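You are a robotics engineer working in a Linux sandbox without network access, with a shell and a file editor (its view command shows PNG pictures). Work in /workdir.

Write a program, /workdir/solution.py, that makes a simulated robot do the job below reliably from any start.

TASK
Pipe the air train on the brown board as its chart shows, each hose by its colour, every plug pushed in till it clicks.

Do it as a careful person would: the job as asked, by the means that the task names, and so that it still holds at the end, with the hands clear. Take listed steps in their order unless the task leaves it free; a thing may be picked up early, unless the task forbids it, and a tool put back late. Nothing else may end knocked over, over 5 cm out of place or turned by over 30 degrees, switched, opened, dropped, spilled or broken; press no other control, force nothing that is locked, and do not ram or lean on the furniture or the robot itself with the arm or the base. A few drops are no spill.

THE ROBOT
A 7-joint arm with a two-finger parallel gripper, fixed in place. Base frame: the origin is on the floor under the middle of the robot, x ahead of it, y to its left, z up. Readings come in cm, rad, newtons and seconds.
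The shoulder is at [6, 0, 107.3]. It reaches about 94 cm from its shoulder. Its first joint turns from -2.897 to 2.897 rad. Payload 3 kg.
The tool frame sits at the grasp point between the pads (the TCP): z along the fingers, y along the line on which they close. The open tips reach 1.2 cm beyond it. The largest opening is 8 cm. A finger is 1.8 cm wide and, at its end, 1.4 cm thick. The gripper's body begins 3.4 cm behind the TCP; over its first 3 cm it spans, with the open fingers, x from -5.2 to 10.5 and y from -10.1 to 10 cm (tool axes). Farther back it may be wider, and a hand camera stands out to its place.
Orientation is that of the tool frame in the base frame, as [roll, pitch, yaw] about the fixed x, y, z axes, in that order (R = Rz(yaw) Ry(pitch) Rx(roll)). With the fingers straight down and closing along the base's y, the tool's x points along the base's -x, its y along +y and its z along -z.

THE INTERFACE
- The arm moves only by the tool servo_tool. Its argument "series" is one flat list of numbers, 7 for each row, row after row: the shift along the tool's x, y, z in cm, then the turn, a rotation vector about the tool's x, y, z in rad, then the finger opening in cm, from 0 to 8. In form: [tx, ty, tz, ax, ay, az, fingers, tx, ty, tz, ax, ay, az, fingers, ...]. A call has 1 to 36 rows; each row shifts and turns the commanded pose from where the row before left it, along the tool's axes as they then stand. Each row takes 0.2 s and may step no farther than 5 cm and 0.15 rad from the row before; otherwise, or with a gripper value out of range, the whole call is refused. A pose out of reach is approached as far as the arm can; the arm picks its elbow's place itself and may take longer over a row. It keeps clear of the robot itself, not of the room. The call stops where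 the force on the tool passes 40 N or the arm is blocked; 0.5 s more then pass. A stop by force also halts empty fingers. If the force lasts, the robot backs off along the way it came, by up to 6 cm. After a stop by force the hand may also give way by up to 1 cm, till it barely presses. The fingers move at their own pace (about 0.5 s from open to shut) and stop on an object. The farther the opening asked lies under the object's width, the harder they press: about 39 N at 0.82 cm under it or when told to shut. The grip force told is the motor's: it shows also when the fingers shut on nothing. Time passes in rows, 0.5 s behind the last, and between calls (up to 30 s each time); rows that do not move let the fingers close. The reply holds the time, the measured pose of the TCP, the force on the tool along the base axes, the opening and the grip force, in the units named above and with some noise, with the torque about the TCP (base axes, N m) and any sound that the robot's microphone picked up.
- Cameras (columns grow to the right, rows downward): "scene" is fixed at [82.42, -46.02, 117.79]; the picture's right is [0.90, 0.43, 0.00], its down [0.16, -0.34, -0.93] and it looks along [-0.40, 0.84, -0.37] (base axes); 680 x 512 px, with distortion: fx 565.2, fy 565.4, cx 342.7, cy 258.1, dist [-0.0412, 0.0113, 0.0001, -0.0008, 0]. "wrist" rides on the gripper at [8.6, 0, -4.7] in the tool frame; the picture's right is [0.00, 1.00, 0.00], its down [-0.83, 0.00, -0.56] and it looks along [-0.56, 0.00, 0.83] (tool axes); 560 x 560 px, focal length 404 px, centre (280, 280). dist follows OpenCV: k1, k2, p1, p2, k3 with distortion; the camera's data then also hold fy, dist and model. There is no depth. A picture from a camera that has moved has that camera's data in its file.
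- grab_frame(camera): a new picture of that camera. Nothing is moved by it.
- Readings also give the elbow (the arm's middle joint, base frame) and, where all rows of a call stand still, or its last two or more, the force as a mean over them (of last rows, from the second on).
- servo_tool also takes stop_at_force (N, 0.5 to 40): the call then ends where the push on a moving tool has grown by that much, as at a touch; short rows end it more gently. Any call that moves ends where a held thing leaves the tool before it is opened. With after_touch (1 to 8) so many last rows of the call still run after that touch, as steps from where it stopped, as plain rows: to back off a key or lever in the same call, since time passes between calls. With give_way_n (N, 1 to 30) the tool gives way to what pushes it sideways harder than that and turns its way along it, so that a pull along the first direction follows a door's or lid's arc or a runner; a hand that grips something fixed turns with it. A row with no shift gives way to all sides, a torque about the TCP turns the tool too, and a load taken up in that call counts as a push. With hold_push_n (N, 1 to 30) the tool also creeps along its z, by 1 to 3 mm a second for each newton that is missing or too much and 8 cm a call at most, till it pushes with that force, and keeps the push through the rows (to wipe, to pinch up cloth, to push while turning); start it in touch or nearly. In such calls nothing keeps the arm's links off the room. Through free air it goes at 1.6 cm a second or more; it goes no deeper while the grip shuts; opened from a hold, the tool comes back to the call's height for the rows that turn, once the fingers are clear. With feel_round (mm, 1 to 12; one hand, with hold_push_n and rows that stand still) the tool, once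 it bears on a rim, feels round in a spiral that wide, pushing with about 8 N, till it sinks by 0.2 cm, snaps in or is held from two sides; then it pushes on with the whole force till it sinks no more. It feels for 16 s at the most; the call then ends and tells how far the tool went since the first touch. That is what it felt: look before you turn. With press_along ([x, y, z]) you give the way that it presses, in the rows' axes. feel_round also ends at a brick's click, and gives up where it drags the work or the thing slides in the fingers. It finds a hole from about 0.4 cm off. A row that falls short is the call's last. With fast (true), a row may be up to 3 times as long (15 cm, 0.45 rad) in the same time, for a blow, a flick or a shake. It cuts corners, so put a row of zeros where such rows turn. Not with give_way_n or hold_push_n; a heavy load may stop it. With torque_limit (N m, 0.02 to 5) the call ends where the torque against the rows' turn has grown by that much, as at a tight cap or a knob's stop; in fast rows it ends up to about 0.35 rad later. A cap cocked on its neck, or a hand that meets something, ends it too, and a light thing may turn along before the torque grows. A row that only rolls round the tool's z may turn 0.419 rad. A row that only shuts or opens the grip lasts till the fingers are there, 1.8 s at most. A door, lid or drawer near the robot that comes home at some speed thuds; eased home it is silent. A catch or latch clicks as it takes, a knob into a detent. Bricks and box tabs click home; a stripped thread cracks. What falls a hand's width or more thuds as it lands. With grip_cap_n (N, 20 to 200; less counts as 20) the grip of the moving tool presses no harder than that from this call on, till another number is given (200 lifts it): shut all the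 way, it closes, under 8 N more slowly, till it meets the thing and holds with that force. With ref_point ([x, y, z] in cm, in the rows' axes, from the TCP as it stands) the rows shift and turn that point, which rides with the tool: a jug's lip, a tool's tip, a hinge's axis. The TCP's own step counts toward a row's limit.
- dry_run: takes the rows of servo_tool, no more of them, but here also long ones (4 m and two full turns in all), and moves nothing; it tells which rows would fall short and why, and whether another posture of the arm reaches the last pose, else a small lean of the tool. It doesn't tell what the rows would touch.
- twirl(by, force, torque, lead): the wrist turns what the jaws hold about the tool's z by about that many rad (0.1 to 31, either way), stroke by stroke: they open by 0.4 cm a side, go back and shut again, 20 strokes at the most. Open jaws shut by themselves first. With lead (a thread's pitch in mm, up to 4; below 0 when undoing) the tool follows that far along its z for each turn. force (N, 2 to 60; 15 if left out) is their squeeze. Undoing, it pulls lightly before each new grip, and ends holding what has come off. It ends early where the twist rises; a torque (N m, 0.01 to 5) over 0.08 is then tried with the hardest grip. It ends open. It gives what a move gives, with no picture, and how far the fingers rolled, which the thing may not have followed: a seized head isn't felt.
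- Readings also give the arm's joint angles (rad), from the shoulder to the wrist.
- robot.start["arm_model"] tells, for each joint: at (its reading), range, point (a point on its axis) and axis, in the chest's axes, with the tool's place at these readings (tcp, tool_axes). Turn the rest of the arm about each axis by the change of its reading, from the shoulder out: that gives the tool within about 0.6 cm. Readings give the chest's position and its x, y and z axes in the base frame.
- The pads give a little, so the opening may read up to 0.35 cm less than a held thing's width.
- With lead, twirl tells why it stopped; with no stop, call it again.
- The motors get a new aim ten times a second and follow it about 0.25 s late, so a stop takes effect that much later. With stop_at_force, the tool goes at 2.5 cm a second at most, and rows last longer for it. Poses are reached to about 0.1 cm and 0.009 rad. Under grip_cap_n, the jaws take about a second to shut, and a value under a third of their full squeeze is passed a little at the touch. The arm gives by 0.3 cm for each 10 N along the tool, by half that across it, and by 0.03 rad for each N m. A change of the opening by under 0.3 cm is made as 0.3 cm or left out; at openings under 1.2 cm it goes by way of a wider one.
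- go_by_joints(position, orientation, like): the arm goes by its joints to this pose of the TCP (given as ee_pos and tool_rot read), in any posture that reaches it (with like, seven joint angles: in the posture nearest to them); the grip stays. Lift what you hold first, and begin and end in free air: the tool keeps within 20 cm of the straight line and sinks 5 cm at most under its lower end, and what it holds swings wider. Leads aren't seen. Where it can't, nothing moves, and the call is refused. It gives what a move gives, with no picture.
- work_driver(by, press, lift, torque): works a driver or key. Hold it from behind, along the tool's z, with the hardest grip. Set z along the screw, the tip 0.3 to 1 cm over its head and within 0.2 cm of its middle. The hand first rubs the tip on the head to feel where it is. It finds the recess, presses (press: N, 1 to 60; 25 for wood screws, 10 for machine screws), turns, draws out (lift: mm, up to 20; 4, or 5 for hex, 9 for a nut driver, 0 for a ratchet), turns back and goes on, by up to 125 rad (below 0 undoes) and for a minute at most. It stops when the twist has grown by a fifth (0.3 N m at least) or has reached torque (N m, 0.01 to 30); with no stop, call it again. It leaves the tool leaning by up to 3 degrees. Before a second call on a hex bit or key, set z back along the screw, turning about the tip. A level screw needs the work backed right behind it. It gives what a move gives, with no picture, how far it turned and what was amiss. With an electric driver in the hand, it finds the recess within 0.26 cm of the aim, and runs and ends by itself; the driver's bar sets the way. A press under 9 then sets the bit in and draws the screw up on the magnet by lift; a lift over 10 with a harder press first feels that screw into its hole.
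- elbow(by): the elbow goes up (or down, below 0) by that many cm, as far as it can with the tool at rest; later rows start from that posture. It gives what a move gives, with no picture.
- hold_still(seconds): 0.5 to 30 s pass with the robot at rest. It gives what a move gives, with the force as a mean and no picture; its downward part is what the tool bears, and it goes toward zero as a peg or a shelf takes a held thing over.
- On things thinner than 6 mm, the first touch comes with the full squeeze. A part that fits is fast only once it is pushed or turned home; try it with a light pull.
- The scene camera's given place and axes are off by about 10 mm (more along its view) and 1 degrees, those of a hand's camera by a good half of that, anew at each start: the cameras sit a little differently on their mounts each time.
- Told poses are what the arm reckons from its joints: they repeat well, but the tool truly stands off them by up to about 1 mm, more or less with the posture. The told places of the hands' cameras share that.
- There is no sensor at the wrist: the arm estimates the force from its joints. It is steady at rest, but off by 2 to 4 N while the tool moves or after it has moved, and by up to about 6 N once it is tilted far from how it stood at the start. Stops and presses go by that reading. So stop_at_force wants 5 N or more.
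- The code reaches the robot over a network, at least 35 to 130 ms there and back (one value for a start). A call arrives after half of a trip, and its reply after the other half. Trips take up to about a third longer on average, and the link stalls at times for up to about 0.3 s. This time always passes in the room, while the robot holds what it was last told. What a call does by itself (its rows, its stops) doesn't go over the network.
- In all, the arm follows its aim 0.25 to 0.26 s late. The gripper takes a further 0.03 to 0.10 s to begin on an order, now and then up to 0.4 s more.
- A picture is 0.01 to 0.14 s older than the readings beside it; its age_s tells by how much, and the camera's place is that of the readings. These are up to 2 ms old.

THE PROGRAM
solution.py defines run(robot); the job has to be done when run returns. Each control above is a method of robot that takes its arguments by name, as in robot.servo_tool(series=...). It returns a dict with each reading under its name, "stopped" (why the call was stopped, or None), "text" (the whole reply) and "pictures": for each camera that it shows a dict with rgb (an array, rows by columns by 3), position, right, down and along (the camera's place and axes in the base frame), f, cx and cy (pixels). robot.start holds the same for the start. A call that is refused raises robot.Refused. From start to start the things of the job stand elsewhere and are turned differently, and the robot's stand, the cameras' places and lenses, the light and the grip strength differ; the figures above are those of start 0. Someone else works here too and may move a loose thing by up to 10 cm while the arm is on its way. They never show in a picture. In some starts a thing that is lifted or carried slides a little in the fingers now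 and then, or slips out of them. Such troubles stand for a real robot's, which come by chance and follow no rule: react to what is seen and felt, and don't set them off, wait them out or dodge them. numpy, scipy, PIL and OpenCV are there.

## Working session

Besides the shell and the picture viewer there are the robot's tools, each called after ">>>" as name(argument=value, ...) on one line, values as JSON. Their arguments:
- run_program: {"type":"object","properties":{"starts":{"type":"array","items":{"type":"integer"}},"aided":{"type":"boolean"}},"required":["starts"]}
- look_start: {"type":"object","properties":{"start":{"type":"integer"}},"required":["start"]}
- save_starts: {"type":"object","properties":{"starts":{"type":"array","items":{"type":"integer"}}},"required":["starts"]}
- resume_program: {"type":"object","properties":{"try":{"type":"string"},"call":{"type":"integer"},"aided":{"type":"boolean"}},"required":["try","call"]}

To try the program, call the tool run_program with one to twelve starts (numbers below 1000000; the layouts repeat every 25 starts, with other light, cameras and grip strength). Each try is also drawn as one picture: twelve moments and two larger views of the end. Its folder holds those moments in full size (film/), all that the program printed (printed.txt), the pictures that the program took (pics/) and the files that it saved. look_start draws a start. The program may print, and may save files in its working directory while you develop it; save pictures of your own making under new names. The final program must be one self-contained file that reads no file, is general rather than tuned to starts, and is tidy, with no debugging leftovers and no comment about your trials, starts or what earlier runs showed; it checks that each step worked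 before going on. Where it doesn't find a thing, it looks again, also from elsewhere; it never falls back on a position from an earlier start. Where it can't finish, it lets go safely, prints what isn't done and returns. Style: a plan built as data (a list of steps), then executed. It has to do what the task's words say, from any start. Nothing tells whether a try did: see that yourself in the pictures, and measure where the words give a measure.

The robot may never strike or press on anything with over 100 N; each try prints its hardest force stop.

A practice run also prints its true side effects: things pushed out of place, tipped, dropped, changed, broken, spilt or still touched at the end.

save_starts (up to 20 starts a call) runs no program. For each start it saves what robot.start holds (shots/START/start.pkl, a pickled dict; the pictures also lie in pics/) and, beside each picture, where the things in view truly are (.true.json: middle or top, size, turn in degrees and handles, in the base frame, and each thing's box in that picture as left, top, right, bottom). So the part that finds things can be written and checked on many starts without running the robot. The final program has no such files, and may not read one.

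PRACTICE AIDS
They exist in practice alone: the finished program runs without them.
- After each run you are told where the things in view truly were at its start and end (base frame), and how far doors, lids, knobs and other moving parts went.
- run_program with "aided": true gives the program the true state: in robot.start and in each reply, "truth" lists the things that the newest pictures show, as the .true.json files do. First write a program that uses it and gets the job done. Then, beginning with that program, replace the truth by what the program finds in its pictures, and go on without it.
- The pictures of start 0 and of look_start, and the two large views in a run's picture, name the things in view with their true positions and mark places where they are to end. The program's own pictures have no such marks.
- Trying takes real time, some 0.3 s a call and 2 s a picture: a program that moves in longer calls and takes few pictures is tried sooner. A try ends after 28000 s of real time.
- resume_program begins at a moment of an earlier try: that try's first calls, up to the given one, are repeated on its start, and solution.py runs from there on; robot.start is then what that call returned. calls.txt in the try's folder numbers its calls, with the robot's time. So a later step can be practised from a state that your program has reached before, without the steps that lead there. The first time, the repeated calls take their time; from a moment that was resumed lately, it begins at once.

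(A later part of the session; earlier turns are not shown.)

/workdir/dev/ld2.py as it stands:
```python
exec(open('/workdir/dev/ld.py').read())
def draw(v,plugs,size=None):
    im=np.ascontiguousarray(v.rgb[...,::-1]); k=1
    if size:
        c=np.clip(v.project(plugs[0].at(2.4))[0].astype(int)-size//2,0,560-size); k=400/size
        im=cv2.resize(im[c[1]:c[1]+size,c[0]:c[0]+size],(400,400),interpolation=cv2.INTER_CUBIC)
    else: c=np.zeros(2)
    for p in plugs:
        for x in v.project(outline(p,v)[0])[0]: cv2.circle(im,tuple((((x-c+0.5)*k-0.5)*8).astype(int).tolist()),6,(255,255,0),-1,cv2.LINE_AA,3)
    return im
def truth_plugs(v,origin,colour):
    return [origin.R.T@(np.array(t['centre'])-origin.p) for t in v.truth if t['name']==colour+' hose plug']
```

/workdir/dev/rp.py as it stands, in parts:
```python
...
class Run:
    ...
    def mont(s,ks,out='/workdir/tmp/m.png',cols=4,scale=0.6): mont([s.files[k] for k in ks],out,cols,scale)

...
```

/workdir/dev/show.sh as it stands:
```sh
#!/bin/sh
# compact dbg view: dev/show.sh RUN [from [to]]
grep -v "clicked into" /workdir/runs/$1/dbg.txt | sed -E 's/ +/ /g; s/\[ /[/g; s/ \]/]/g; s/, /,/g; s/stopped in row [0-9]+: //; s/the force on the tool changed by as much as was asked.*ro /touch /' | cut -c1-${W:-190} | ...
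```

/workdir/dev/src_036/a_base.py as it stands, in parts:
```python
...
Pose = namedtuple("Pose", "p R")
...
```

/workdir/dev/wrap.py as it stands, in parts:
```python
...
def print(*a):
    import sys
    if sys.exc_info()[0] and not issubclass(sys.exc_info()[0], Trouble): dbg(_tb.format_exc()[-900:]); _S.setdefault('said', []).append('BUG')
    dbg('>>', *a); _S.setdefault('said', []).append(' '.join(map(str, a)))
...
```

View /workdir/runs/037_start211/film.png

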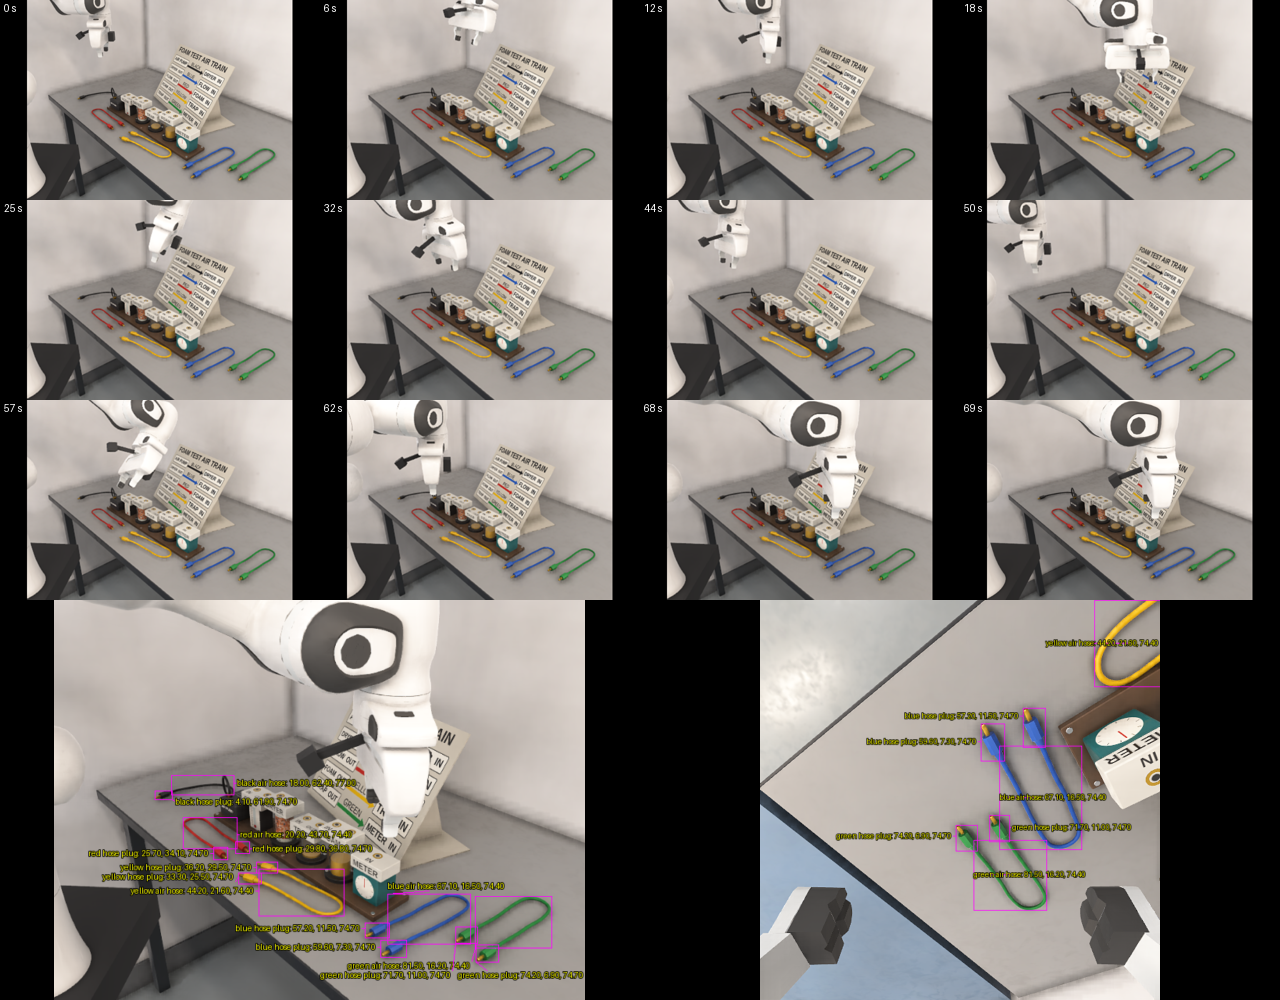

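```bash
cd /workdir && cat > tmp/k10.py <<'E'
exec(open('/workdir/dev/rp.py').read())
R=Run('037_start217')
last=None
for k,x in enumerate(R.log['views']):
    if k<28 or not x['truth']: continue
    o=Pose(*x['origin'])
    t=[(o.R.T@(np.array(t['centre'])-o.p)).round(2).tolist() for t in x['truth'] if t['name']=='red hose plug']
    t=[p for p in t if abs(p[0]-25.8)<1 and p[2]>11]
    if t and t!=last: print(k,t); last=t
R.mont([31,32,33,34,35,36,37,38,39,40,41,42,48,49,50,51],cols=4,scale=0.7)
E
python tmp/k10.py
```

```text
28 [[25.7, -0.02, 11.97]]
31 [[25.77, -8.43, 15.87]]
32 [[25.63, 0.05, 14.67]]
33 [[25.7, -0.16, 12.07]]
38 [[25.84, -0.3, 12.07]]
39 [[25.77, -0.09, 12.17]]
61 [[25.7, -0.16, 12.17]]
64 [[25.84, -0.3, 12.17]]
65 [[25.77, -0.09, 12.27]]
70 [[25.63, -0.09, 12.27]]
85 [[25.7, -0.02, 12.27]]
99 [[25.63, 0.05, 12.27]]
100 [[25.7, -0.02, 12.27]]
106 [[25.63, 0.05, 12.27]]
107 [[25.7, -0.02, 12.27]]
```

View /workdir/tmp/m.png

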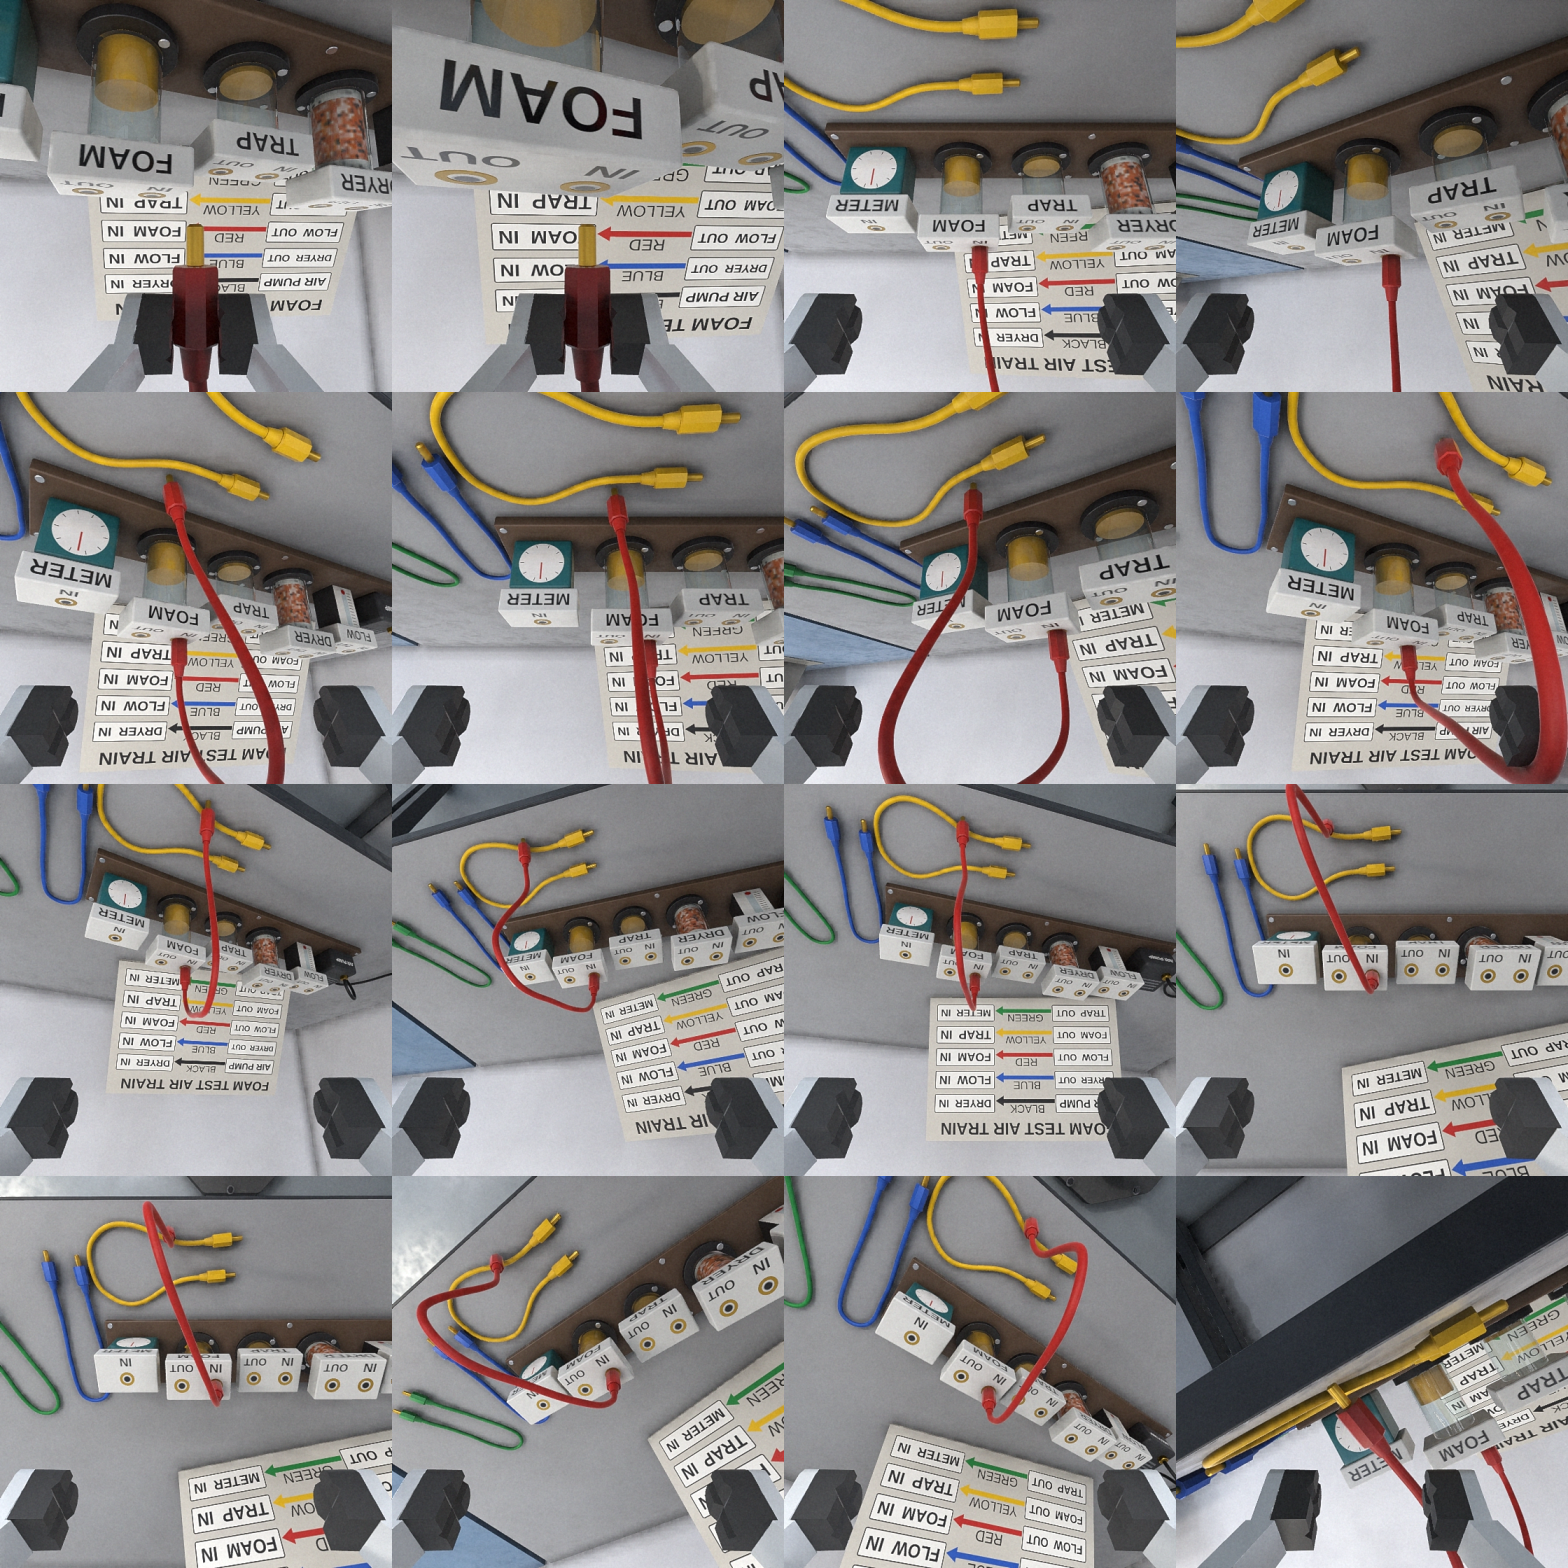

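```bash
cd /workdir && cat dev/src/g_grasp*.py dev/src/i_choose*.py
```

```text
# ---------------------------------------------------------------- grasps

# A plug is gripped slantwise, so that the same grip serves on the table and over a socket.
GRIP_BACK, GRIP_DEPTH, SLANT = 3.35, 0.85, np.radians(45)
HELD = Plug(np.array([GRIP_BACK - GRIP_DEPTH, 0, GRIP_BACK + GRIP_DEPTH]) / np.sqrt(2), unit([1, 0, 1]))
SLOTS = [(left[1] + right[0]) / 2 for left, right in zip(HEADS, HEADS[1:])]


class Grasp(namedtuple("Grasp", "pose way opening")):
    """Where the hand shuts, along which way it comes, and how far it is open till then."""

    @property
    def approach(self):
        """From the side, the hand comes in on a slight downward slope."""
        return unit(self.way + 0.6 * self.pose.R[:, 2] * (self.way[2] > -0.5))

    @property
    def before(self):
        return Pose(self.pose.p - 6 * self.approach, self.pose.R)

    def room(self, solids):
        """How far the hand keeps from the solids while it comes in; the fingertips may skim the table."""
        p, R = self.pose.p - np.multiply.outer([0, 1.5, 3, 6], self.approach), self.pose.R
        if lowest_tip(self.pose, self.opening) < 0.03:
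            return -1.0
        fingers = clearance(finger_boxes(self.opening), 0.5, p[:3], R, solids[1:])
        return min(fingers + 0.1, clearance(PALM_BOXES, 1.2, p, R, solids))

    def clutter(self, balls, palm=0.1):
        """How deep, in all, the fingers would dig into these balls or pinch them; the palm counts less."""
        local = (balls[:, :3] - self.pose.p + np.multiply.outer([0, 1, 2, 4], self.approach)[:, None]) @ self.pose.R
        jaws = [(-0.9, 0.9, -self.opening / 2, self.opening / 2, -3.4, 1.2), *finger_boxes(self.opening)]
        return sum(weight * np.maximum(balls[:, 3] + 0.1 - gap(local, boxes).min(0), 0).sum()
                   for boxes, weight in [(jaws, 1.0), (PALM_BOXES, palm)])

    def hose_room(self, line):
        """How far the gripper's body keeps from the hose along that line."""
        fine = np.linspace(line[:-1], line[1:], 4)
        return gap((fine - self.pose.p) @ self.pose.R, PALM_BOXES).min() - HOSE_RADIUS

    def resembles(self, other, angle=0.2):
        shift = compose(inverse(self.pose), other.pose)
        return np.linalg.norm(shift.p) < 1.0 and Rot.from_matrix(shift.R).magnitude() < angle


def grasp_at(point, axis, way, slant, depth, opening, camera=1):
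    """The hand comes along way, leans by slant toward axis, and closes across both."""
    way = unit(way - axis * (way @ axis))
    R = frame(np.sin(slant) * axis + np.cos(slant) * way, camera * (np.cos(slant) * axis - np.sin(slant) * way))
    pose = Pose(point - depth * way, R)
    return Grasp(raised(pose, np.clip(0.06 - lowest_tip(pose, opening), 0, 0.3)), way, opening)


def plug_grasp(plug, way, slant=SLANT, opening=3.4):
    return grasp_at(plug.at(GRIP_BACK), plug.axis, way, slant, GRIP_DEPTH, opening)


def skewed(plug, way, degrees):
    """The plug as jaws that are turned about way will straighten it."""
    axis = turn(way * np.radians(degrees)) @ plug.axis
    return Plug(plug.at(GRIP_BACK) + GRIP_BACK * axis, axis)


def ways_onto(axis):
    """Directions from which a hand might come onto something with this axis, each with a cost."""
    usual = -UP if abs(axis[2]) < 0.75 else heading(0)
    usual = unit(usual - axis * (usual @ axis))
    return [(turn(axis * np.radians(roll)) @ usual, abs(roll) / 20)
            for roll in (0, 6, -6, 12, -12, 20, -20, 30, -30, 40, -40, 55, -55, 70, -70, 90, -90)]


def upright(held, yaw, tip):
    """The tool pose that holds the plug tip down at that place, the hand facing along the heading."""
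    R = frame(-UP, -heading(yaw)) @ frame(held.axis, np.array([1.0, 0, -1])).T
    return Pose(tip - R @ held.tip, R)


def carry_ways(grasp, plug, goal, high=False):
    """Lists of key poses that take a grasped plug upright and to the goal: before the units, then high over them."""
    hangs = plug.axis[2] < -0.7
    # A plug that hangs lower than the units' heads may be caught under one.
    out = -4 * grasp.way if not hangs else 2 * UP if plug.at(2.4)[2] > 9.5 else 0.7 * UP - 2 * grasp.way
    first = Pose(grasp.pose.p + out, grasp.pose.R)
    facing = grasp.way if hangs else -plug.axis
    R = upright(plug.moved(inverse(grasp.pose)), np.arctan2(-facing[0], facing[1]), UP).R
    s, d, z = first.p
    before_board, ways = np.clip(s, BOARD[0] - 12, BOARD[1] + 12), []
    for front, higher in [] if high else [(-8.5, 0), (-11.5, 0), (-14.5, 0), (-14.5, 6)][1 - hangs:]:
        height = max(goal.p[2], z) + higher
        place = np.array([s, np.clip(d, -14.5, front) if s == before_board or d < front else d, height])
        ways.append([first, *[Pose(np.r_[place[:2], z], first.R)] * int(hangs), Pose(place, R),
                     *[Pose(np.array([before_board, front, height]), R)] * int(s != before_board),
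                     Pose(np.array([goal.p[0], min(goal.p[1], front), height]), goal.R), goal])
    for front, higher in [(-9, 7), (-13, 9), (-16, 15)][not high:]:
        height = max(goal.p[2], z) + higher
        ways.append([first, *(Pose(np.array([s, x, height]), first.R) for x in (d, min(d, front))),
                     Pose(np.array([goal.p[0], front, height]), goal.R), goal])
    return ways


def hanging_place(socket, yaw, hang):
    """Where the other plug's middle comes to hang, if the hand seats one with that heading."""
    return SOCKETS[socket] + UP + turn(0.85 * yaw * UP) @ hang


def hanging_cost(socket, other, yaw, hang):
    """How awkward it is to leave the hose's other end hanging there: best free and high before the units."""
    s, d, z = hanging_place(socket, yaw, hang)
    here, onward = SOCKETS[socket][0], np.sign(SOCKETS[other][0] - SOCKETS[socket][0])
    cost = 0.4 * max(0.0, (here - s) * onward) + 0.8 * np.clip(5.6 - z, -0.5, 2.5)
    cost += 2.2 * max(0.0, 3.2 - np.hypot(*hang[:2])) ** 2
    if s < HEADS[-1][1] + 1:
        left, right = sorted([s, here + 0.8 * (s - here)])
        slot = any(left - 1 < x < right + 1 for x in SLOTS) or s < HEADS[0][0]
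        return cost + max(0.0, d + 5.0) * (2.5 if slot else 1.2)
    return cost + 0.6 * max(0.0, d + 3.0)


def lies_flat(ends):
    """Whether the hose lies on the table, as far as it isn't held up by an end that is fast."""
    line = ends[0].line[:20]
    on_table = all(end.line[:, 2].min() > -1 for end in ends)
    return bool(on_table and line[:, 2].max() < 3.2 and gap(line, BOARD).min() > 0.1)


def sliding(pivot, angle, shift):
    """The level motion that turns by angle about pivot, then shifts."""
    spin = turn(UP * angle)
    return Pose(pivot + shift - spin @ pivot, spin)


# ---------------------------------------------------------------- choosing how to take and where to put

# A plug to take: how the jaws are skewed on it, the grasp, how its other end will hang (None if that is fast),
# and the socket that it stands in, if any; then the postures to come in, its new socket and the hand's heading there.
Pick = namedtuple("Pick", "plug skew grasp hang out_of postures socket yaw", defaults=[None] * 4)
# A place to take a hose by: which end is wanted, how far along the hose from that end's plug, and its curvature there.
Handle = namedtuple("Handle", "point axis radius wanted arc curve")
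# A hose to move: its handle, the grasp, the postures to come in, and the key poses to its new place.
Move = namedtuple("Move", "handle grasp postures way")
SLIDE_HEIGHT = 4.0
# Where a held plug's tip waits, from its socket.
WAITING = np.array([0.0, -8.5, 2.5])


def best_first(options, *tests):
    """Yields (cost, thing) in the order of the costs. Each test gives a further cost and a new thing, or None."""
    queue = sorted((cost, rank, 0, thing) for rank, (cost, thing) in enumerate(options))
    while queue:
        cost, rank, passed, thing = heapq.heappop(queue)
        if passed == len(tests):
            yield cost, thing
        elif result := tests[passed](thing):
            heapq.heappush(queue, (cost + result[0], rank, passed + 1, result[1]))


class Planner(Watcher):
    """Chooses grasps and ways. It remembers grasps that missed, handles that were tried, and awkward hangs."""

    def __init__(self, robot):
        super().__init__(robot)
        self.missed = []
        self.tried, self.awkward = ({colour: [] for colour in CHART} for _ in range(2))

    def placements(self, colour, held, hang):
        """Sockets and headings for the held plug that hand and arm reach with ease, with costs, the best first."""
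        free, options = self.free_sockets(colour) if hang is None else CHART[colour], []
        obstacles = self.obstacles(free)
        hoses = np.vstack([np.zeros((0, 3)), *(line for other, line in self.arm.arches.items() if other != colour)])
        for socket, yaw in product(free, np.radians(np.arange(-80, 81, 10))):
            pose = upright(held, yaw, seat(socket).tip)
            brushed = gap((hoses - pose.p) @ pose.R, [*PALM_BOXES, WRIST_BOX]) < HOSE_RADIUS
            cost = abs(yaw) + 0.06 * brushed.sum()
            if hang is not None:
                cost += hanging_cost(socket, free[1 - free.index(socket)], yaw, hang)
                s, d, _ = hanging_place(socket, yaw, hang)
                cost += 2 * sum(abs(s - x[0]) < 2.5 and d > x[1] - 1.2 for x in self.awkward[colour])
            options.append((cost, (socket, yaw)))

        def room(place):
            pose = upright(held, place[1], seat(place[0]).tip)
            least = clearance((*finger_boxes(2.0), *PALM_BOXES), 0.6, *pose, obstacles)
            return 60 * max(0.0, 0.3 - least), place

        def ease(place):
            poses = [upright(held, place[1], tip) for tip in (seat(place[0]).tip, SOCKETS[place[0]] + WAITING)]
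            least = min(max(map(self.arm.kinematics.margin, self.arm.postures(pose)), default=0) for pose in poses)
            return least and (10 * max(0.0, 0.4 - least), place)

        return best_first(options, room, ease)

    def completed(self, colour, pick):
        """The pick with a socket to which the arm can carry the plug, and the cost of that; or None."""
        plug = skewed(pick.plug, pick.grasp.way, pick.skew)
        held = plug.moved(inverse(pick.grasp.pose))
        for cost, (socket, yaw) in islice(self.placements(colour, held, pick.hang), 3):
            ways = carry_ways(pick.grasp, plug, upright(held, yaw, SOCKETS[socket] + WAITING), pick.out_of)
            if postures := self.arm.entries_for(pick.grasp, ways, colour, [held.tip]):
                return cost, pick._replace(postures=postures, socket=socket, yaw=yaw)
        return None

    def onward_costs(self, colour):
        """For each loose end, how much worse it is to seat it first than the other one."""
        ends = self.ends[colour]
        if self.anchor(colour) is not None or not ends[0].plug:
            return np.zeros(len(ends))
        hangs = [end.hang for end in ends] + [np.array([-ends[0].side * HANG_ASIDE, 0, -HANG_LOWER])]
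        costs = np.array([next(self.placements(colour, HELD, hang), [99])[0] for hang in hangs[:2]])
        return (costs - costs.min())[:len(ends)]

    def choose_pick(self, colour):
        """The best slanted grasp on a loose plug, or None."""
        obstacles, balls, options, blocked = self.obstacles(), balls_of(sum(self.ends.values(), [])), [], []
        for end, onward in zip(self.ends[colour], self.onward_costs(colour)):
            if not end.plug or onward > 4.6 + 2.5 * len(self.tried[colour]):
                continue
            around = end.without_stretch(balls, end.plug.at(2.4))
            hang = end.hang if self.anchor(colour) is None else None
            for (way, cost), skew, slant, opening in product(
                    ways_onto(end.plug.axis), (0, 8, -8, 16, -16, 24, -24), (45, 49, 40, 54, 35, 59), (3.4, 2.4)):
                cost += onward + abs(skew) / 8 + abs(slant - 45) / 6 + 0.6 * (opening < 3)
                if opening > 2.1 + 0.035 * abs(skew):
                    options.append((cost, (end, around, hang, way, skew, np.radians(slant), opening)))

        def fits(option):
            end, around, hang, way, skew, slant, opening = option
            grasp = plug_grasp(skewed(end.plug, way, skew), way, slant, opening)
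            # A plug that hangs swings away as soon as the gripper's body touches its hose.
            pushes = max(0.0, 0.35 * (end.plug.axis[2] < -0.5) - grasp.hose_room(end.line[:12]))
            missed = sum(map(grasp.resembles, self.missed))
            if pushes > 0.45 or missed > 1 or not self.arm.kinematics.may_reach(grasp.pose):
                return None
            if (clutter := grasp.clutter(around)) > 0.2 or (room := grasp.room(obstacles)) < 0.2:
                return None
            cost = 6 * clutter + 8 * pushes + 2 * missed + (3 + 6 * bool(self.missed)) * max(0.0, 0.7 - room)
            return cost, Pick(end.plug, skew, grasp, hang)

        for _, pick in best_first(options, fits):
            if len(blocked) < 6 and not any(pick.grasp.resembles(grasp, 0.35) for grasp in blocked):
                if self.arm.entries(pick.grasp.before, pick.grasp.pose):
                    if result := self.completed(colour, pick):
                        return result[1]
                    blocked.append(pick.grasp)
        return None

    def choose_reseat(self, colour):
        """A grasp on the hose's one seated plug, to seat it anew so that the other one hangs within reach; or None."""
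        other, = self.free_sockets(colour)
        socket, = self.seated & set(CHART[colour])
        toward = np.sign(SOCKETS[other] - SOCKETS[socket])[0]
        usual = SOCKETS[socket] + [toward * HANG_ASIDE, 0, -HANG_LOWER]
        place = usual if self.hanging[colour] is None else self.hanging[colour]
        self.awkward[colour].append(place)
        for seen in (end.plug.at(2.4) for end in self.ends[colour] if end.plug and end.plug.axis[2] < -0.5):
            # A plug that is caught on or behind the units doesn't show how it would hang if it were free.
            if seen[2] < SOCKETS[socket][2] - 1 and (seen[1] < 0.5 or seen[0] > BOARD[1]):
                place = seen
                self.awkward[colour].append(seen)
        balls, options = balls_of(end for end in self.ends[colour] if end.plug), []
        balls = balls[np.linalg.norm(balls[:, :2] - SOCKETS[socket][:2], axis=1) > 1.2]
        for yaw in np.radians(np.arange(-50, 51, 10)):
            grasp = plug_grasp(seat(socket), heading(yaw), SLANT, 2.2)
            pick = Pick(seat(socket), 0, grasp, turn(-yaw * UP) @ (place - SOCKETS[socket] - UP), socket)
            if grasp.room(self.obstacles([socket])) > 0.3:
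                cost = abs(yaw) + 6 * grasp.clutter(balls, palm=0.02) + 2 * sum(map(grasp.resembles, self.missed))
                options.append((cost + next(self.placements(colour, HELD, pick.hang), [99])[0], pick))
        results = (self.completed(colour, pick) for _, pick in best_first(options))
        return next((result[1] for result in results if result), None)

    def suits(self, plug):
        """Whether a plug that lay about so could be grasped slantwise and turned upright, with some leeway."""
        level = Plug(np.r_[plug.tip[:2], 0.72], unit(plug.axis * [1, 1, 0]))
        grasps = [plug_grasp(skewed(level, UP, skew), -UP) for skew in (0, -20, 20)]
        return (level.axis[1] < 0.5 and all(self.arm.kinematics.may_reach(grasp.before, 3.5) for grasp in grasps)
                and clearance(PALM_BOXES, 1.2, *grasps[0].pose, SOLIDS[1:]) > 1.2 and grasps[0].room(SOLIDS) > 0.5
                and all(self.arm.postures(grasp.pose) for grasp in grasps))

    def resting_places(self, colour, aside):
        """Where before the board a plug could be laid, with the hose's other one to that side; the best first."""
        others, places = self.other_balls(colour)[:, :3], []
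        for s, sign in product(range(-5, 50, 5), (1, -1)):
            plug, partner = (Plug(np.array([s, -12 + sign * np.sign(aside) * half, 1.1]), np.array([sign, 0, 0.0]))
                             for half in (-3, 3))
            cost = (np.abs(others - plug.at(10))[:, :2] < [15, 9]).all(1).sum() + abs(s - 25)
            if colour != "black" or (s < 10 and sign > 0):
                places.append((cost + 50 * (not self.suits(plug)) + 25 * (not self.suits(partner)), plug))
        return [plug for _, plug in best_first(places)]

    def handles(self, colour):
        """Places to take the hose by, with costs: best a plug, but the middle if it has to be lifted off things."""
        ends, loose, out = self.ends[colour], self.anchor(colour) is None, []
        tangled = loose and not lies_flat(ends)
        for wanted, onward in zip(ends, self.onward_costs(colour)):
            for end, (back, cost) in product(ends, [(2.7, 0), (1.5, 1.5), (0.7, 3)]):
                if end.plug:
                    arc = back - SLEEVE_END if end is wanted else HOSE_LENGTH + SLEEVE_END - back
                    out.append((onward + cost + 3 * tangled + 5 * (arc > 0),
                                Handle(end.plug.at(back), end.plug.axis, 0.72, wanted, arc, 0.0)))
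            line = wanted.line
            first = 0 if wanted.plug or not loose else max(0, HOSE_LENGTH - len(line)) // 2
            for k in range(2, min(len(line) - 2, HOSE_LENGTH if loose else 13)):
                point, arc, to_middle = line[k], first + k, HOSE_LENGTH / 2 - first - k
                axis, curve = unit(line[k - 1] - line[k + 1]), np.linalg.norm(line[k - 2] + line[k + 2] - 2 * point) / 4
                if 0 < point[2] < 1.0:
                    point, axis = np.r_[point[:2], HOSE_RADIUS], unit(axis * [1, 1, 0])
                cost = min(4.5 + arc / 4, 3 + abs(to_middle) / 2) if tangled else 1.5 + arc / 4 + 10 * curve
                handle = Handle(point, axis * np.sign(to_middle), HOSE_RADIUS, wanted, arc, curve)
                out.append((onward + min(cost, 7), handle))
        return [(cost, handle) for cost, handle in out if handle.point[2] > 0 and inland(handle.point) > 0.5]

    def handle_grasps(self, colour):
        """Handles with grasps by which the hose can be moved, each with a cost: the best two for each stretch."""
        obstacles, balls, options, taken = self.obstacles(), balls_of(sum(self.ends.values(), [])), [], []
        for (cost, handle), skew, slant, camera in product(
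                self.handles(colour), (0, 20, -20, 35, -35), np.radians([0, 25, -25, 48, -48]), (1, -1)):
            cost += 2 * sum(np.linalg.norm(handle.point - x) < 2.5 for x in self.tried[colour])
            options.append((cost + abs(slant) * 2 + (skew / 16) ** 2, (handle, skew, slant, camera)))

        def is_new(handle):
            return sum(other.wanted is handle.wanted and abs(other.arc - handle.arc) < 4 for other in taken) < 2

        def fits(option):
            handle, skew, slant, camera = option
            way, opening = ways_onto(handle.axis)[0][0], 2 * handle.radius + 1.3 + 0.03 * abs(skew)
            depth = 1.2 * np.cos(slant) + 0.9 * abs(np.sin(slant)) - min(0.8, handle.point[2] - 0.06)
            axis = turn(way * np.radians(skew)) @ handle.axis
            grasp = grasp_at(handle.point, axis, way, slant, depth, opening, camera)
            if not is_new(handle) or not self.arm.kinematics.may_reach(grasp.before) or grasp.room(obstacles) < 0.4:
                return None
            end = min(self.ends[colour], key=lambda end: np.linalg.norm(end.balls[:, :3] - handle.point, axis=1).min())
            clutter = grasp.clutter(end.without_stretch(balls, handle.point))
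            return 25 * clutter + 4 * sum(map(grasp.resembles, self.missed)), (handle, grasp)

        for cost, (handle, grasp) in best_first(options, fits):
            if is_new(handle) and self.arm.entries(grasp.before, grasp.pose):
                taken.append(handle)
                yield cost, (handle, grasp)

    def swings(self, colour, points, heavy, pivot, outward):
        """Turns about pivot and shifts that leave the points clear, and the heavy ones inland; with costs, in order.

        What lies at the pivot can be drawn outward, but hardly be pushed, or slip sideways.
        """
        rest = cKDTree(np.vstack([self.other_balls(colour)[:, :2], [999, 999]]))
        anchor, options = self.anchor(colour), []
        for angle in np.radians(np.arange(-96, 97, 6)):
            spin = turn(UP * angle)
            shifts = lattice((-1, 24, -1, 1, 0, 0), 1.0) @ frame(UP, spin @ outward).T
            moved = (pivot + shifts[:, None] + (points - pivot) @ spin.T) * [1, 1, 0]
            fine = (gap(moved, [BOARD, CHART_STAND]).min(1) > 1.0) & (inland(moved) > np.where(heavy, 3.0, -4)).all(1)
            if anchor is not None:
                fine &= np.linalg.norm(moved[:, 0] - anchor, axis=1) < HOSE_LENGTH - 5
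            crowding = np.maximum(0, 3.5 - rest.query(moved[..., :2], distance_upper_bound=4)[0]) * (1 + 3 * heavy)
            costs = np.linalg.norm(moved - points * [1, 1, 0], axis=2).mean(1) + 8 * crowding.mean(1)
            costs += (np.maximum(0, np.where(heavy, 6, 1) - inland(moved)) * np.where(heavy, 1.6, 0.6)).max(1)
            options += [(cost, (angle, shift)) for cost, shift in zip(costs[fine], shifts[fine]) if cost < 32]
        return best_first(options)

    def slides(self, colour, handle, grasp):
        """For a hose that lies flat: key poses that slide it to where it suits, with costs.

        Held near a plug or near its bend, the hose swings round the other of the two, and draws that after it.
        It isn't held in the bend itself: the jaws would straighten that, and spread the plugs.
        """
        ends, wanted, loose = self.ends[colour], handle.wanted, self.anchor(colour) is None
        plug = wanted.plug or Plug(wanted.line[0], unit(wanted.line[0] - wanted.line[2]))
        plugs = [end.plug.at(back) for end in ends if end.plug for back in (1.0, 3.0)]
        points = np.vstack([*plugs, wanted.line[:HOSE_LENGTH if loose else 8:3]])
        near_bend = loose and abs(handle.arc - HOSE_LENGTH / 2) < 10
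        pivot = plug.at(2.4) if near_bend else wanted.line[:HOSE_LENGTH // 2 + 1][-1]
        beside = [plug.at(2.4) - end.plug.at(2.4) for end in ends if end.plug and end is not wanted]
        heavy = np.arange(len(points)) < len(plugs)
        swings = self.swings(colour, points, heavy, pivot, handle.point - pivot) if handle.curve < 0.15 else []
        for cost, (angle, shift) in swings:
            motions = [sliding(pivot, angle * share, shift * share) for share in np.linspace(0, 1, 5)]
            step = plug.moved(motions[-1]).at(2.4) - plug.at(2.4)
            parted = all(np.linalg.norm(x) > 3.6 or (step @ unit(x) > 4.5 and handle.arc < 9) for x in beside)
            clear = min(gap(placed(points * [1, 1, 0], *motion), BOARD).min() for motion in motions[2:]) > -0.1
            if np.linalg.norm(step) + 12 * abs(angle) > 4 and parted and clear and self.suits(plug.moved(motions[-1])):
                poses = [compose(motion, grasp.pose) for motion in motions]
                yield max(0.0, cost - 10) / 4, [raised(pose, SLIDE_HEIGHT) for pose in poses] + poses[-1:]

    def lifts(self, colour, handle, grasp):
        """Key poses that lift the hose clear of everything, bring it before the board and lay it along that."""
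        to_middle, height = HOSE_LENGTH / 2 - handle.arc, 14 if colour == "black" else 30
        aside = handle.wanted.side * np.sign(to_middle)
        hold = compose(inverse(Pose(handle.point, frame(grasp.way, handle.axis))), grasp.pose)
        first, back = raised(grasp.pose, SLIDE_HEIGHT), SLEEVE_END + HOSE_LENGTH / 2 - abs(to_middle)
        # What hangs over the table's edge is drawn away from it, or it would catch there.
        overhangs = any(end.line[:, 2].min() < -4 for end in self.ends[colour])
        start = Pose(np.array([first.p[0], TABLE_TOP[2] - 6, first.p[2] + 4]), first.R) if overhangs else first
        for place, side in product(self.resting_places(colour, aside), (1, -1)):
            if abs(to_middle) < 5:
                goal = compose(Pose(np.array([place.at(19)[0], -10.5, 1.1]), frame(-UP, side * heading(0))), hold)
                over = Pose(goal.p + 14 * place.axis + (height - 5) * UP, goal.R)
            else:
                goal = compose(Pose(place.at(back), frame(-UP, place.axis)), hold)
                over = raised(goal, height)
            drawn = 8 * (side < 0) * unit((self.arm.kinematics.shoulder - start.p) * [1, 1, 0])
            s, d, _ = start.p + drawn
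            yield 0.0, [first, start, Pose(np.array([s, d, over.p[2] + 3]), first.R),
                        Pose(np.array([s, min(d, over.p[1]), over.p[2] + 2]), over.R), over, raised(goal, 3), goal]

    def choose_move(self, colour):
        """How to take the hose to a better place.

        Sliding is preferred till it has been tried enough: a hose that is lifted may take along one that crosses it.
        """
        line = self.ends[colour][0].line
        crossed = (np.linalg.norm(self.other_balls(colour)[:, None, :2] - line[:, :2], axis=2) < 0.8).any()
        kinds = {self.lifts: (5 if len(self.tried[colour]) < 3 else -5) + 4 * crossed}
        if lies_flat(self.ends[colour]):
            kinds[self.slides] = 0
        options = [(cost + kinds[ways], (ways, *hold)) for cost, hold in islice(self.handle_grasps(colour), 20)
                   for ways in kinds]

        def carried(option):
            ways, handle, grasp = option
            reached = ((cost, way) for cost, way in islice(ways(colour, handle, grasp), 16) if all(
                Grasp(pose, -UP, grasp.opening).room(SOLIDS) > 0.3 and self.arm.postures(pose) for pose in way[::-1]))
            for cost, way in islice(reached, 3):
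                if postures := self.arm.entries_for(grasp, [way[:-1]], colour):
                    return cost, Move(handle, grasp, postures, way)
            return None

        for _, move in best_first(options, carried):
            return move
        raise Trouble(f"the hand can't bring the {colour} hose to a better place")
```

```bash
cd /workdir && for r in 206 219; do W=200 dev/show.sh 037_start$r | grep -v refused | grep -v '^ ' | grep -v "into \|held change\|other posture" | sed -n '2,60p' | sed -E 's/array//g; s/,np.False_//; s/slant.*hose/../' | cut -c1-170 | grep -v "located \(red\|black\)" ; done
```

```text
[60 #53 v17] survey {'red': [(True,38),(True,38)],'yellow': [(True,38),(True,38)],'green': [(True,38),(True,38)],'blue': [(True,38),(True,38)],'black': [(True,38)]} set()
[84 #64 v20] pick [10.95 -13.15 0.76] way [-0.01 0.11 -0.99] skew -8 .. 0.92 FOAM IN 50 [-6.36 0. -5.46] 1s
[158 #111 v27] pick [21.57 -4.23 8.41] way [-0.03 0.98 0.19] skew 0 .. 0.34 FLOW OUT -10 0s
[237 #156 v34] located yellow [31,32,33] (([28.3,-8.7,0.6],[-0.96,-0.29,-0.01]),38,[8.1,-11.0]) (([29.1,-13.6,0.6],[-0.95,-0.31,0.0]),38,[1.2,-4.0]) err [0.3,0.3]
[237 #156 v34] MOVE arc 9 [39.57 -8.66 0.32] z [-0.41 0.12 -0.91] by [10.25 -5.87 -0.] turn -18 top 6 5s
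[292 #181 v38] located yellow [35,36,37] (([40.0,-9.8,1.0],[-0.97,0.21,-0.08]),38,[7.2,-9.0]) (([40.0,-11.4,0.9],[-0.92,0.39,-0.08]),38,[1.5,-4.0]) err [0.3,0.3]
[292 #181 v38] MOVE arc 9 [50.05 -14.18 0.32] z [0. 0. -1.] by [-38.85 -0.82 0.78] turn -142 top 35 8s
[401 #237 v48] located yellow [45,46,47] (None,70,None) err [] truth [[17.1,-14.6,16.6],[25.2,-20.9,25.3]]
[401 #237 v48] >> pipe the yellow hose: the hand can't bring the yellow hose to a better place
[507 #298 v66] located yellow [63,64,65] (([-5.7,-18.3,0.9],[0.48,-0.87,-0.14]),38,[8.2,-11.2]) (([-0.1,-16.2,0.9],[0.6,-0.72,-0.35]),38,[0.5,-4.0]) err [0.1,0.1]
[507 #298 v66] pick [-5.66 -18.27 0.91] way [0.12 0.22 -0.97] skew 0 .. -0.04 FOAM OUT 0 [8.16 0. -11.18] 1s
[584 #338 v73] located yellow [70,71,72] (([36.6,-4.2,3.5],[0.02,-0.05,-1.0]),38) err [0.3]
[584 #338 v73] pick [36.58 -4.17 3.53] way [0. 1. -0.05] skew 0 .. 0.80 TRAP IN 10 1s
[644 #375 v80] located green [77,78,79] (([60.4,-6.9,0.7],[0.63,-0.78,-0.03]),38,[-6.3,-5.7]) (([56.1,-9.3,0.7],[0.62,-0.78,0.01]),38,[5.7,-6.4]) err [0.1,0.2]
[644 #375 v80] pick [60.38 -6.92 0.71] way [-0.1 -0.04 -0.99] skew 0 .. 1.56 METER IN 50 [-6.28 0. -5.66] 0s
[708 #415 v87] located green [84,85,86] (([31.0,-3.4,4.6],[0.18,0.18,-0.97]),38) err [0.1]
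[708 #415 v87] RESEAT [30.99 -3.38 4.57] ('METER IN',([-0.17,0.98,0.]),([-5.81,-2.41,-5.53]),'METER IN','50',([33.64,-5.7 ,4.57])) 1s
[721 #421 v87] ! servo_tool ['heard: pop'] [-1.0,1.4,0.5] w 1.43
[782 #460 v95] located green [92,93,94] (([36.0,-6.4,2.9],[-0.01,0.27,-0.96]),18) err [0.2]
[782 #460 v95] pick [35.98 -6.43 2.91] way [-0.82 0.55 0.16] skew 24 .. 0.81 TRAP OUT 0 1s
[849 #501 v102] located blue [99,100,101] (([44.5,-7.8,1.0],[0.54,-0.84,0.02]),38,[7.9,-10.0]) (([48.9,-6.0,0.9],[0.54,-0.84,0.0]),38,[-0.5,-4.0]) err [0.3,0.3]
[849 #501 v102] MOVE arc -2.0999999999999996 [44.37 -7.59 0.98] z [0.01 -0.02 -1.] by [8.64 -5.42 0.] turn 18 top 5 4s
[878 #512 v103] ! servo_tool [] touch [0.4,0.6,-0.6] w 1.38
[903 #524 v106] located blue [103,104,105] (([54.7,-12.1,0.7],[0.64,-0.76,-0.05]),38,[0.7,-4.0]) (([53.5,-13.4,0.8],[0.79,-0.62,0.01]),38,[7.3,-9.4]) err [0.2,0.1]
[903 #524 v106] MOVE arc 8 [47.26 -5.11 0.32] z [-0.17 0.39 -0.91] by [5.54 -3.89 0.78] turn -113 top 35 7s
[979 #555 v110] located blue [107,108,109] (([42.8,-10.3,1.1],[-0.94,-0.32,-0.09]),38,[7.1,-8.0]) (([43.3,-11.8,0.8],[-0.99,-0.15,-0.07]),38,[-0.1,-4.0]) err [0.4,0.2] tr
[979 #555 v110] MOVE arc 10 [54.67 -8.8 0.32] z [0. 0. -1.] by [0.13 -0.2 0.78] turn 4 top 35 5s
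[1036 #584 v114] located blue [111,112,113] (([42.8,-9.7,0.8],[-0.95,0.3,-0.1]),38,[-6.8,-8.5]) (([43.7,-11.9,1.0],[-0.99,-0.15,0.04]),38,[-3.0,-4.4]) err [0.2,0.3]
[1036 #584 v114] MOVE arc 4 [49.18 -10.64 0.32] z [0. 0. -1.] by [-0.38 -4.36 0.78] turn -10 top 35 3s
[1071 #600 v115] >> pipe the blue hose: no plug of the blue hose can be grasped
[1090 #614 v118] located blue [115,116,117] (([43.2,-15.3,0.9],[-1.0,0.08,0.03]),38,[-2.7,-4.3]) (([42.9,-12.9,0.7],[-0.85,0.52,-0.09]),38,[-6.6,-8.4]) err [0.3,0.2]
[1090 #614 v118] pick [42.85 -12.89 0.74] way [-0.04 -0.22 -0.97] skew 24 .. 1.40 DRYER OUT 40 [-6.64 0. -8.38] 2s
[1184 #667 v125] located blue [122,123,124] (([8.9,-9.0,1.9],[-0.39,-0.44,-0.81]),38) err [0.1]
[1184 #667 v125] pick [8.93 -8.98 1.93] way [-0.19 0.9 -0.4] skew 0 .. 0.88 FLOW IN 0 0s
[1247 #706 v132] pick [-23.46 -11.01 0.71] way [0. -0.02 -1.] skew 0 .. 0.39 DRYER IN 0 0s
[1406 #802 v151] >> all nine plugs are in
[62 #54 v17] survey {'red': [(True,38),(True,38)],'yellow': [(True,38),(True,38)],'green': [(True,38),(True,38)],'blue': [(True,38),(True,38)],'black': [(True,38)]} {('bl
[78 #65 v20] pick [8.76 -15.37 0.76] way [0.01 0.11 -0.99] skew 0 .. 0.93 FLOW OUT -50 [5.93 0. -6.6] 1s
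[164 #111 v27] pick [7.61 -3.57 3.87] way [0.13 0.97 0.18] skew -16 .. 0.18 FOAM IN 0 1s
[234 #153 v34] located yellow [31,32,33] (([19.6,-8.9,0.9],[-0.99,-0.09,-0.04]),38,[5.3,-6.0]) (([19.3,-13.7,0.8],[-0.99,-0.1,-0.04]),38,[-6.3,-6.1]) err [0.3,0.3]
[234 #153 v34] pick [19.33 -13.71 0.82] way [0.03 0.11 -0.99] skew 8 .. 1.15 FOAM OUT 50 [-6.33 0. -6.15] 2s
[317 #200 v41] located yellow [38,39,40] (([25.1,-3.4,6.1],[0.17,0.19,-0.97]),38) err [0.2]
[317 #200 v41] pick [25.12 -3.42 6.11] way [-0.03 0.98 0.19] skew 0 .. 0.33 TRAP IN 10 0s
[372 #236 v48] located green [45,46,47] (([61.8,-14.2,0.8],[0.77,-0.63,0.11]),38,[4.5,-4.3]) (([59.3,-15.3,0.8],[0.35,-0.94,-0.04]),38,[-2.7,-4.0]) err [0.2,0.2]
[372 #236 v48] MOVE arc 9 [52.89 -6.64 0.32] z [0. 0. -1.] by [-41.69 -8.36 0.78] turn 41 top 35 9s
[435 #266 v52] located green [49,50,51] (([22.3,-13.3,0.8],[0.98,-0.2,0.05]),38,[-4.9,-6.4]) (([23.0,-15.9,0.8],[1.0,-0.03,0.05]),38,[5.8,-5.5]) err [0.1,0.2]
[435 #266 v52] MOVE arc 2 [18.43 -15.56 0.32] z [0. 0. -1.] by [13.95 -1.51 -0.] turn 0 top 5 6s
[482 #289 v56] located green [53,54,55] (([37.0,-17.5,0.9],[1.0,-0.02,0.04]),38,[7.1,-5.7]) (([35.4,-10.6,0.9],[0.99,0.14,0.04]),38,[-7.4,-7.2]) err [0.3,0.2]
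[482 #289 v56] pick [37.03 -17.47 0.88] way [0.04 -0. -1.] skew 0 .. 0.38 METER IN 0 [7.1 0. -5.66] 1s
[557 #330 v63] located green [60,61,62] (([42.3,0.0,3.9],[-0.25,-0.03,-0.97]),20) err [0.2]
[557 #330 v63] RESEAT [42.34 0.01 3.88] ('METER IN',([-0.34,0.94,0.]),([5.68,-2.05,-6.22]),'METER IN','0',([41.98,-2.05,3.88])) 1s
[569 #336 v63] ! servo_tool ['heard: pop'] [0.7,1.2,0.2] w 1.46
[609 #361 v68] located green [65,66,67] (([42.3,-1.6,3.7],[-0.24,0.04,-0.97]),38) err [0.1]
[609 #361 v68] RESEAT [42.27 -1.64 3.69] ('METER IN',([-0.77,0.64,0.]),([2.58,-5.63,-6.41]),'METER IN','0',([38.88,-5.63,3.69])) 1s
[624 #368 v68] ! servo_tool ['heard: pop'] [-0.7,1.0,-0.7] w 1.48
[665 #393 v73] located green [70,71,72] (([38.8,-5.8,3.7],[-0.12,0.21,-0.97]),17) err [0.2]
[665 #393 v73] pick [38.81 -5.79 3.7] way [0.36 0.92 0.15] skew -24 .. 0.52 TRAP OUT 0 1s
[741 #438 v80] located blue [77,78,79] (([45.4,-7.4,0.8],[-0.61,-0.79,0.01]),38,[5.1,-6.6]) (([46.1,-9.4,0.7],[-0.76,-0.65,-0.01]),38,[-5.8,-5.0]) err [0.3,0.2]
[741 #438 v80] MOVE arc 3 [50.09 -6.1 0.32] z [0. 0. -1.] by [-17.29 -8.9 0.78] turn -40 top 35 3s
[796 #468 v84] located blue [81,82,83] (([28.9,-17.0,0.7],[-0.89,-0.47,0.0]),38,[3.7,-5.1]) (([27.5,-15.0,0.9],[-0.99,0.0,-0.14]),38,[-4.4,-4.2]) err [0.2,0.1]
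[796 #468 v84] pick [27.54 -15.01 0.88] way [0.13 -0.21 -0.97] skew 16 .. 0.65 DRYER OUT 40 [-4.41 0. -4.17] 2s
[917 #526 v94] located blue [91,92,93] (([22.3,-2.3,10.5],[0.15,-0.63,-0.76]),38) err [0.3]
[917 #526 v94] RESEAT [8.74 -2.47 7.93] ('DRYER OUT',([0.77,0.64,0.]),([-0.46,-4.39,-4.17]),'DRYER OUT','0',([11.94,-4.39,7.93])) 2s
[940 #537 v94] ! servo_tool ['heard: pop'] [-1.4,0.3,3.4] w 1.36
[1002 #573 v102] located blue [99,100,101] (([22.8,-1.7,10.5],[0.34,-0.51,-0.79]),38) err [0.2]
[1002 #573 v102] RESEAT [11.94 -4.39 7.93] ('DRYER OUT',([0.17,0.98,0.]),([0.31,-4.4 ,-4.17]),'FLOW IN','0',([0.31,-4.4 ,6.43])) 1s
[1026 #584 v102] ! servo_tool ['heard: pop'] [-0.2,-0.1,1.4] w 1.39
[1171 #669 v122] located blue [119,120,121] (None,64,None) err [] truth [[0.1,-0.1,10.5],[23.0,0.1,10.2]]
[1171 #669 v122] RESEAT [0.31 -4.4 6.43] ('FLOW IN',([0.,1.,0.]),([0.31,-4.4 ,-4.17]),'FLOW IN','0',([0.31,-4.4 ,6.43])) 1s
[1192 #679 v122] ! servo_tool ['heard: pop'] [-1.1,0.9,1.6] w 1.39
[1330 #762 v142] located blue [139,140,141] (None,61,None) err [] truth [[0.1,-0.1,10.5],[23.0,0.1,10.2]]
[1330 #762 v142] RESEAT [0.31 -4.4 6.43] ('FLOW IN',([0.,1.,0.]),([0.31,-4.4 ,-4.17]),'DRYER OUT','0',([12.71,-4.4 ,7.93])) 1s
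[1352 #772 v142] ! servo_tool ['heard: pop'] [0.3,-1.6,1.0] w 1.4
[1380 #787 v144] >> pipe the blue hose: its second plug stays out of the hand's reach
[1491 #855 v162] located blue [159,160,161] (None,54,None) err [] truth [[12.5,-0.1,12.0],[19.5,7.1,2.8]]
[1491 #855 v162] RESEAT [12.71 -4.4 7.93] ('DRYER OUT',([0.64,0.77,0.]),([3.06,-3.17,-4.17]),'FLOW IN','0',([3.06,-3.17,6.43])) 1s
[1517 #867 v162] ! servo_tool ['heard: pop'] [0.1,-0.3,0.6] w 1.4
[1641 #942 v179] located blue [176,177,178] (([25.3,1.3,14.1],[0.91,0.41,-0.08]),38,[8.5,-5.9]) err [0.1]
[1641 #942 v179] RESEAT [3.06 -3.17 6.43] ('FLOW IN',([0.,1.,0.]),([3.06,-3.17,-4.17]),'FLOW IN','0',([3.06,-3.17,6.43])) 1s
[1659 #951 v179] ! servo_tool ['heard: pop'] [0.1,0.2,1.2] w 1.39
[1775 #1024 v196] located blue [193,194,195] (([23.7,0.2,14.2],[0.94,0.32,0.06]),38,[8.5,-4.0]) err [0.2]
[1775 #1024 v196] pick [23.69 0.18 14.17] way [-0.11 0.49 -0.86] skew 0 .. 1.14 DRYER OUT 0 4s
[1847 #1070 v203] pick [-25.23 -8.79 0.79] way [0.1 -0.02 -0.99] skew 0 .. 0.70 DRYER IN 0 0s
[1986 #1160 v222] >> all nine plugs are in
```

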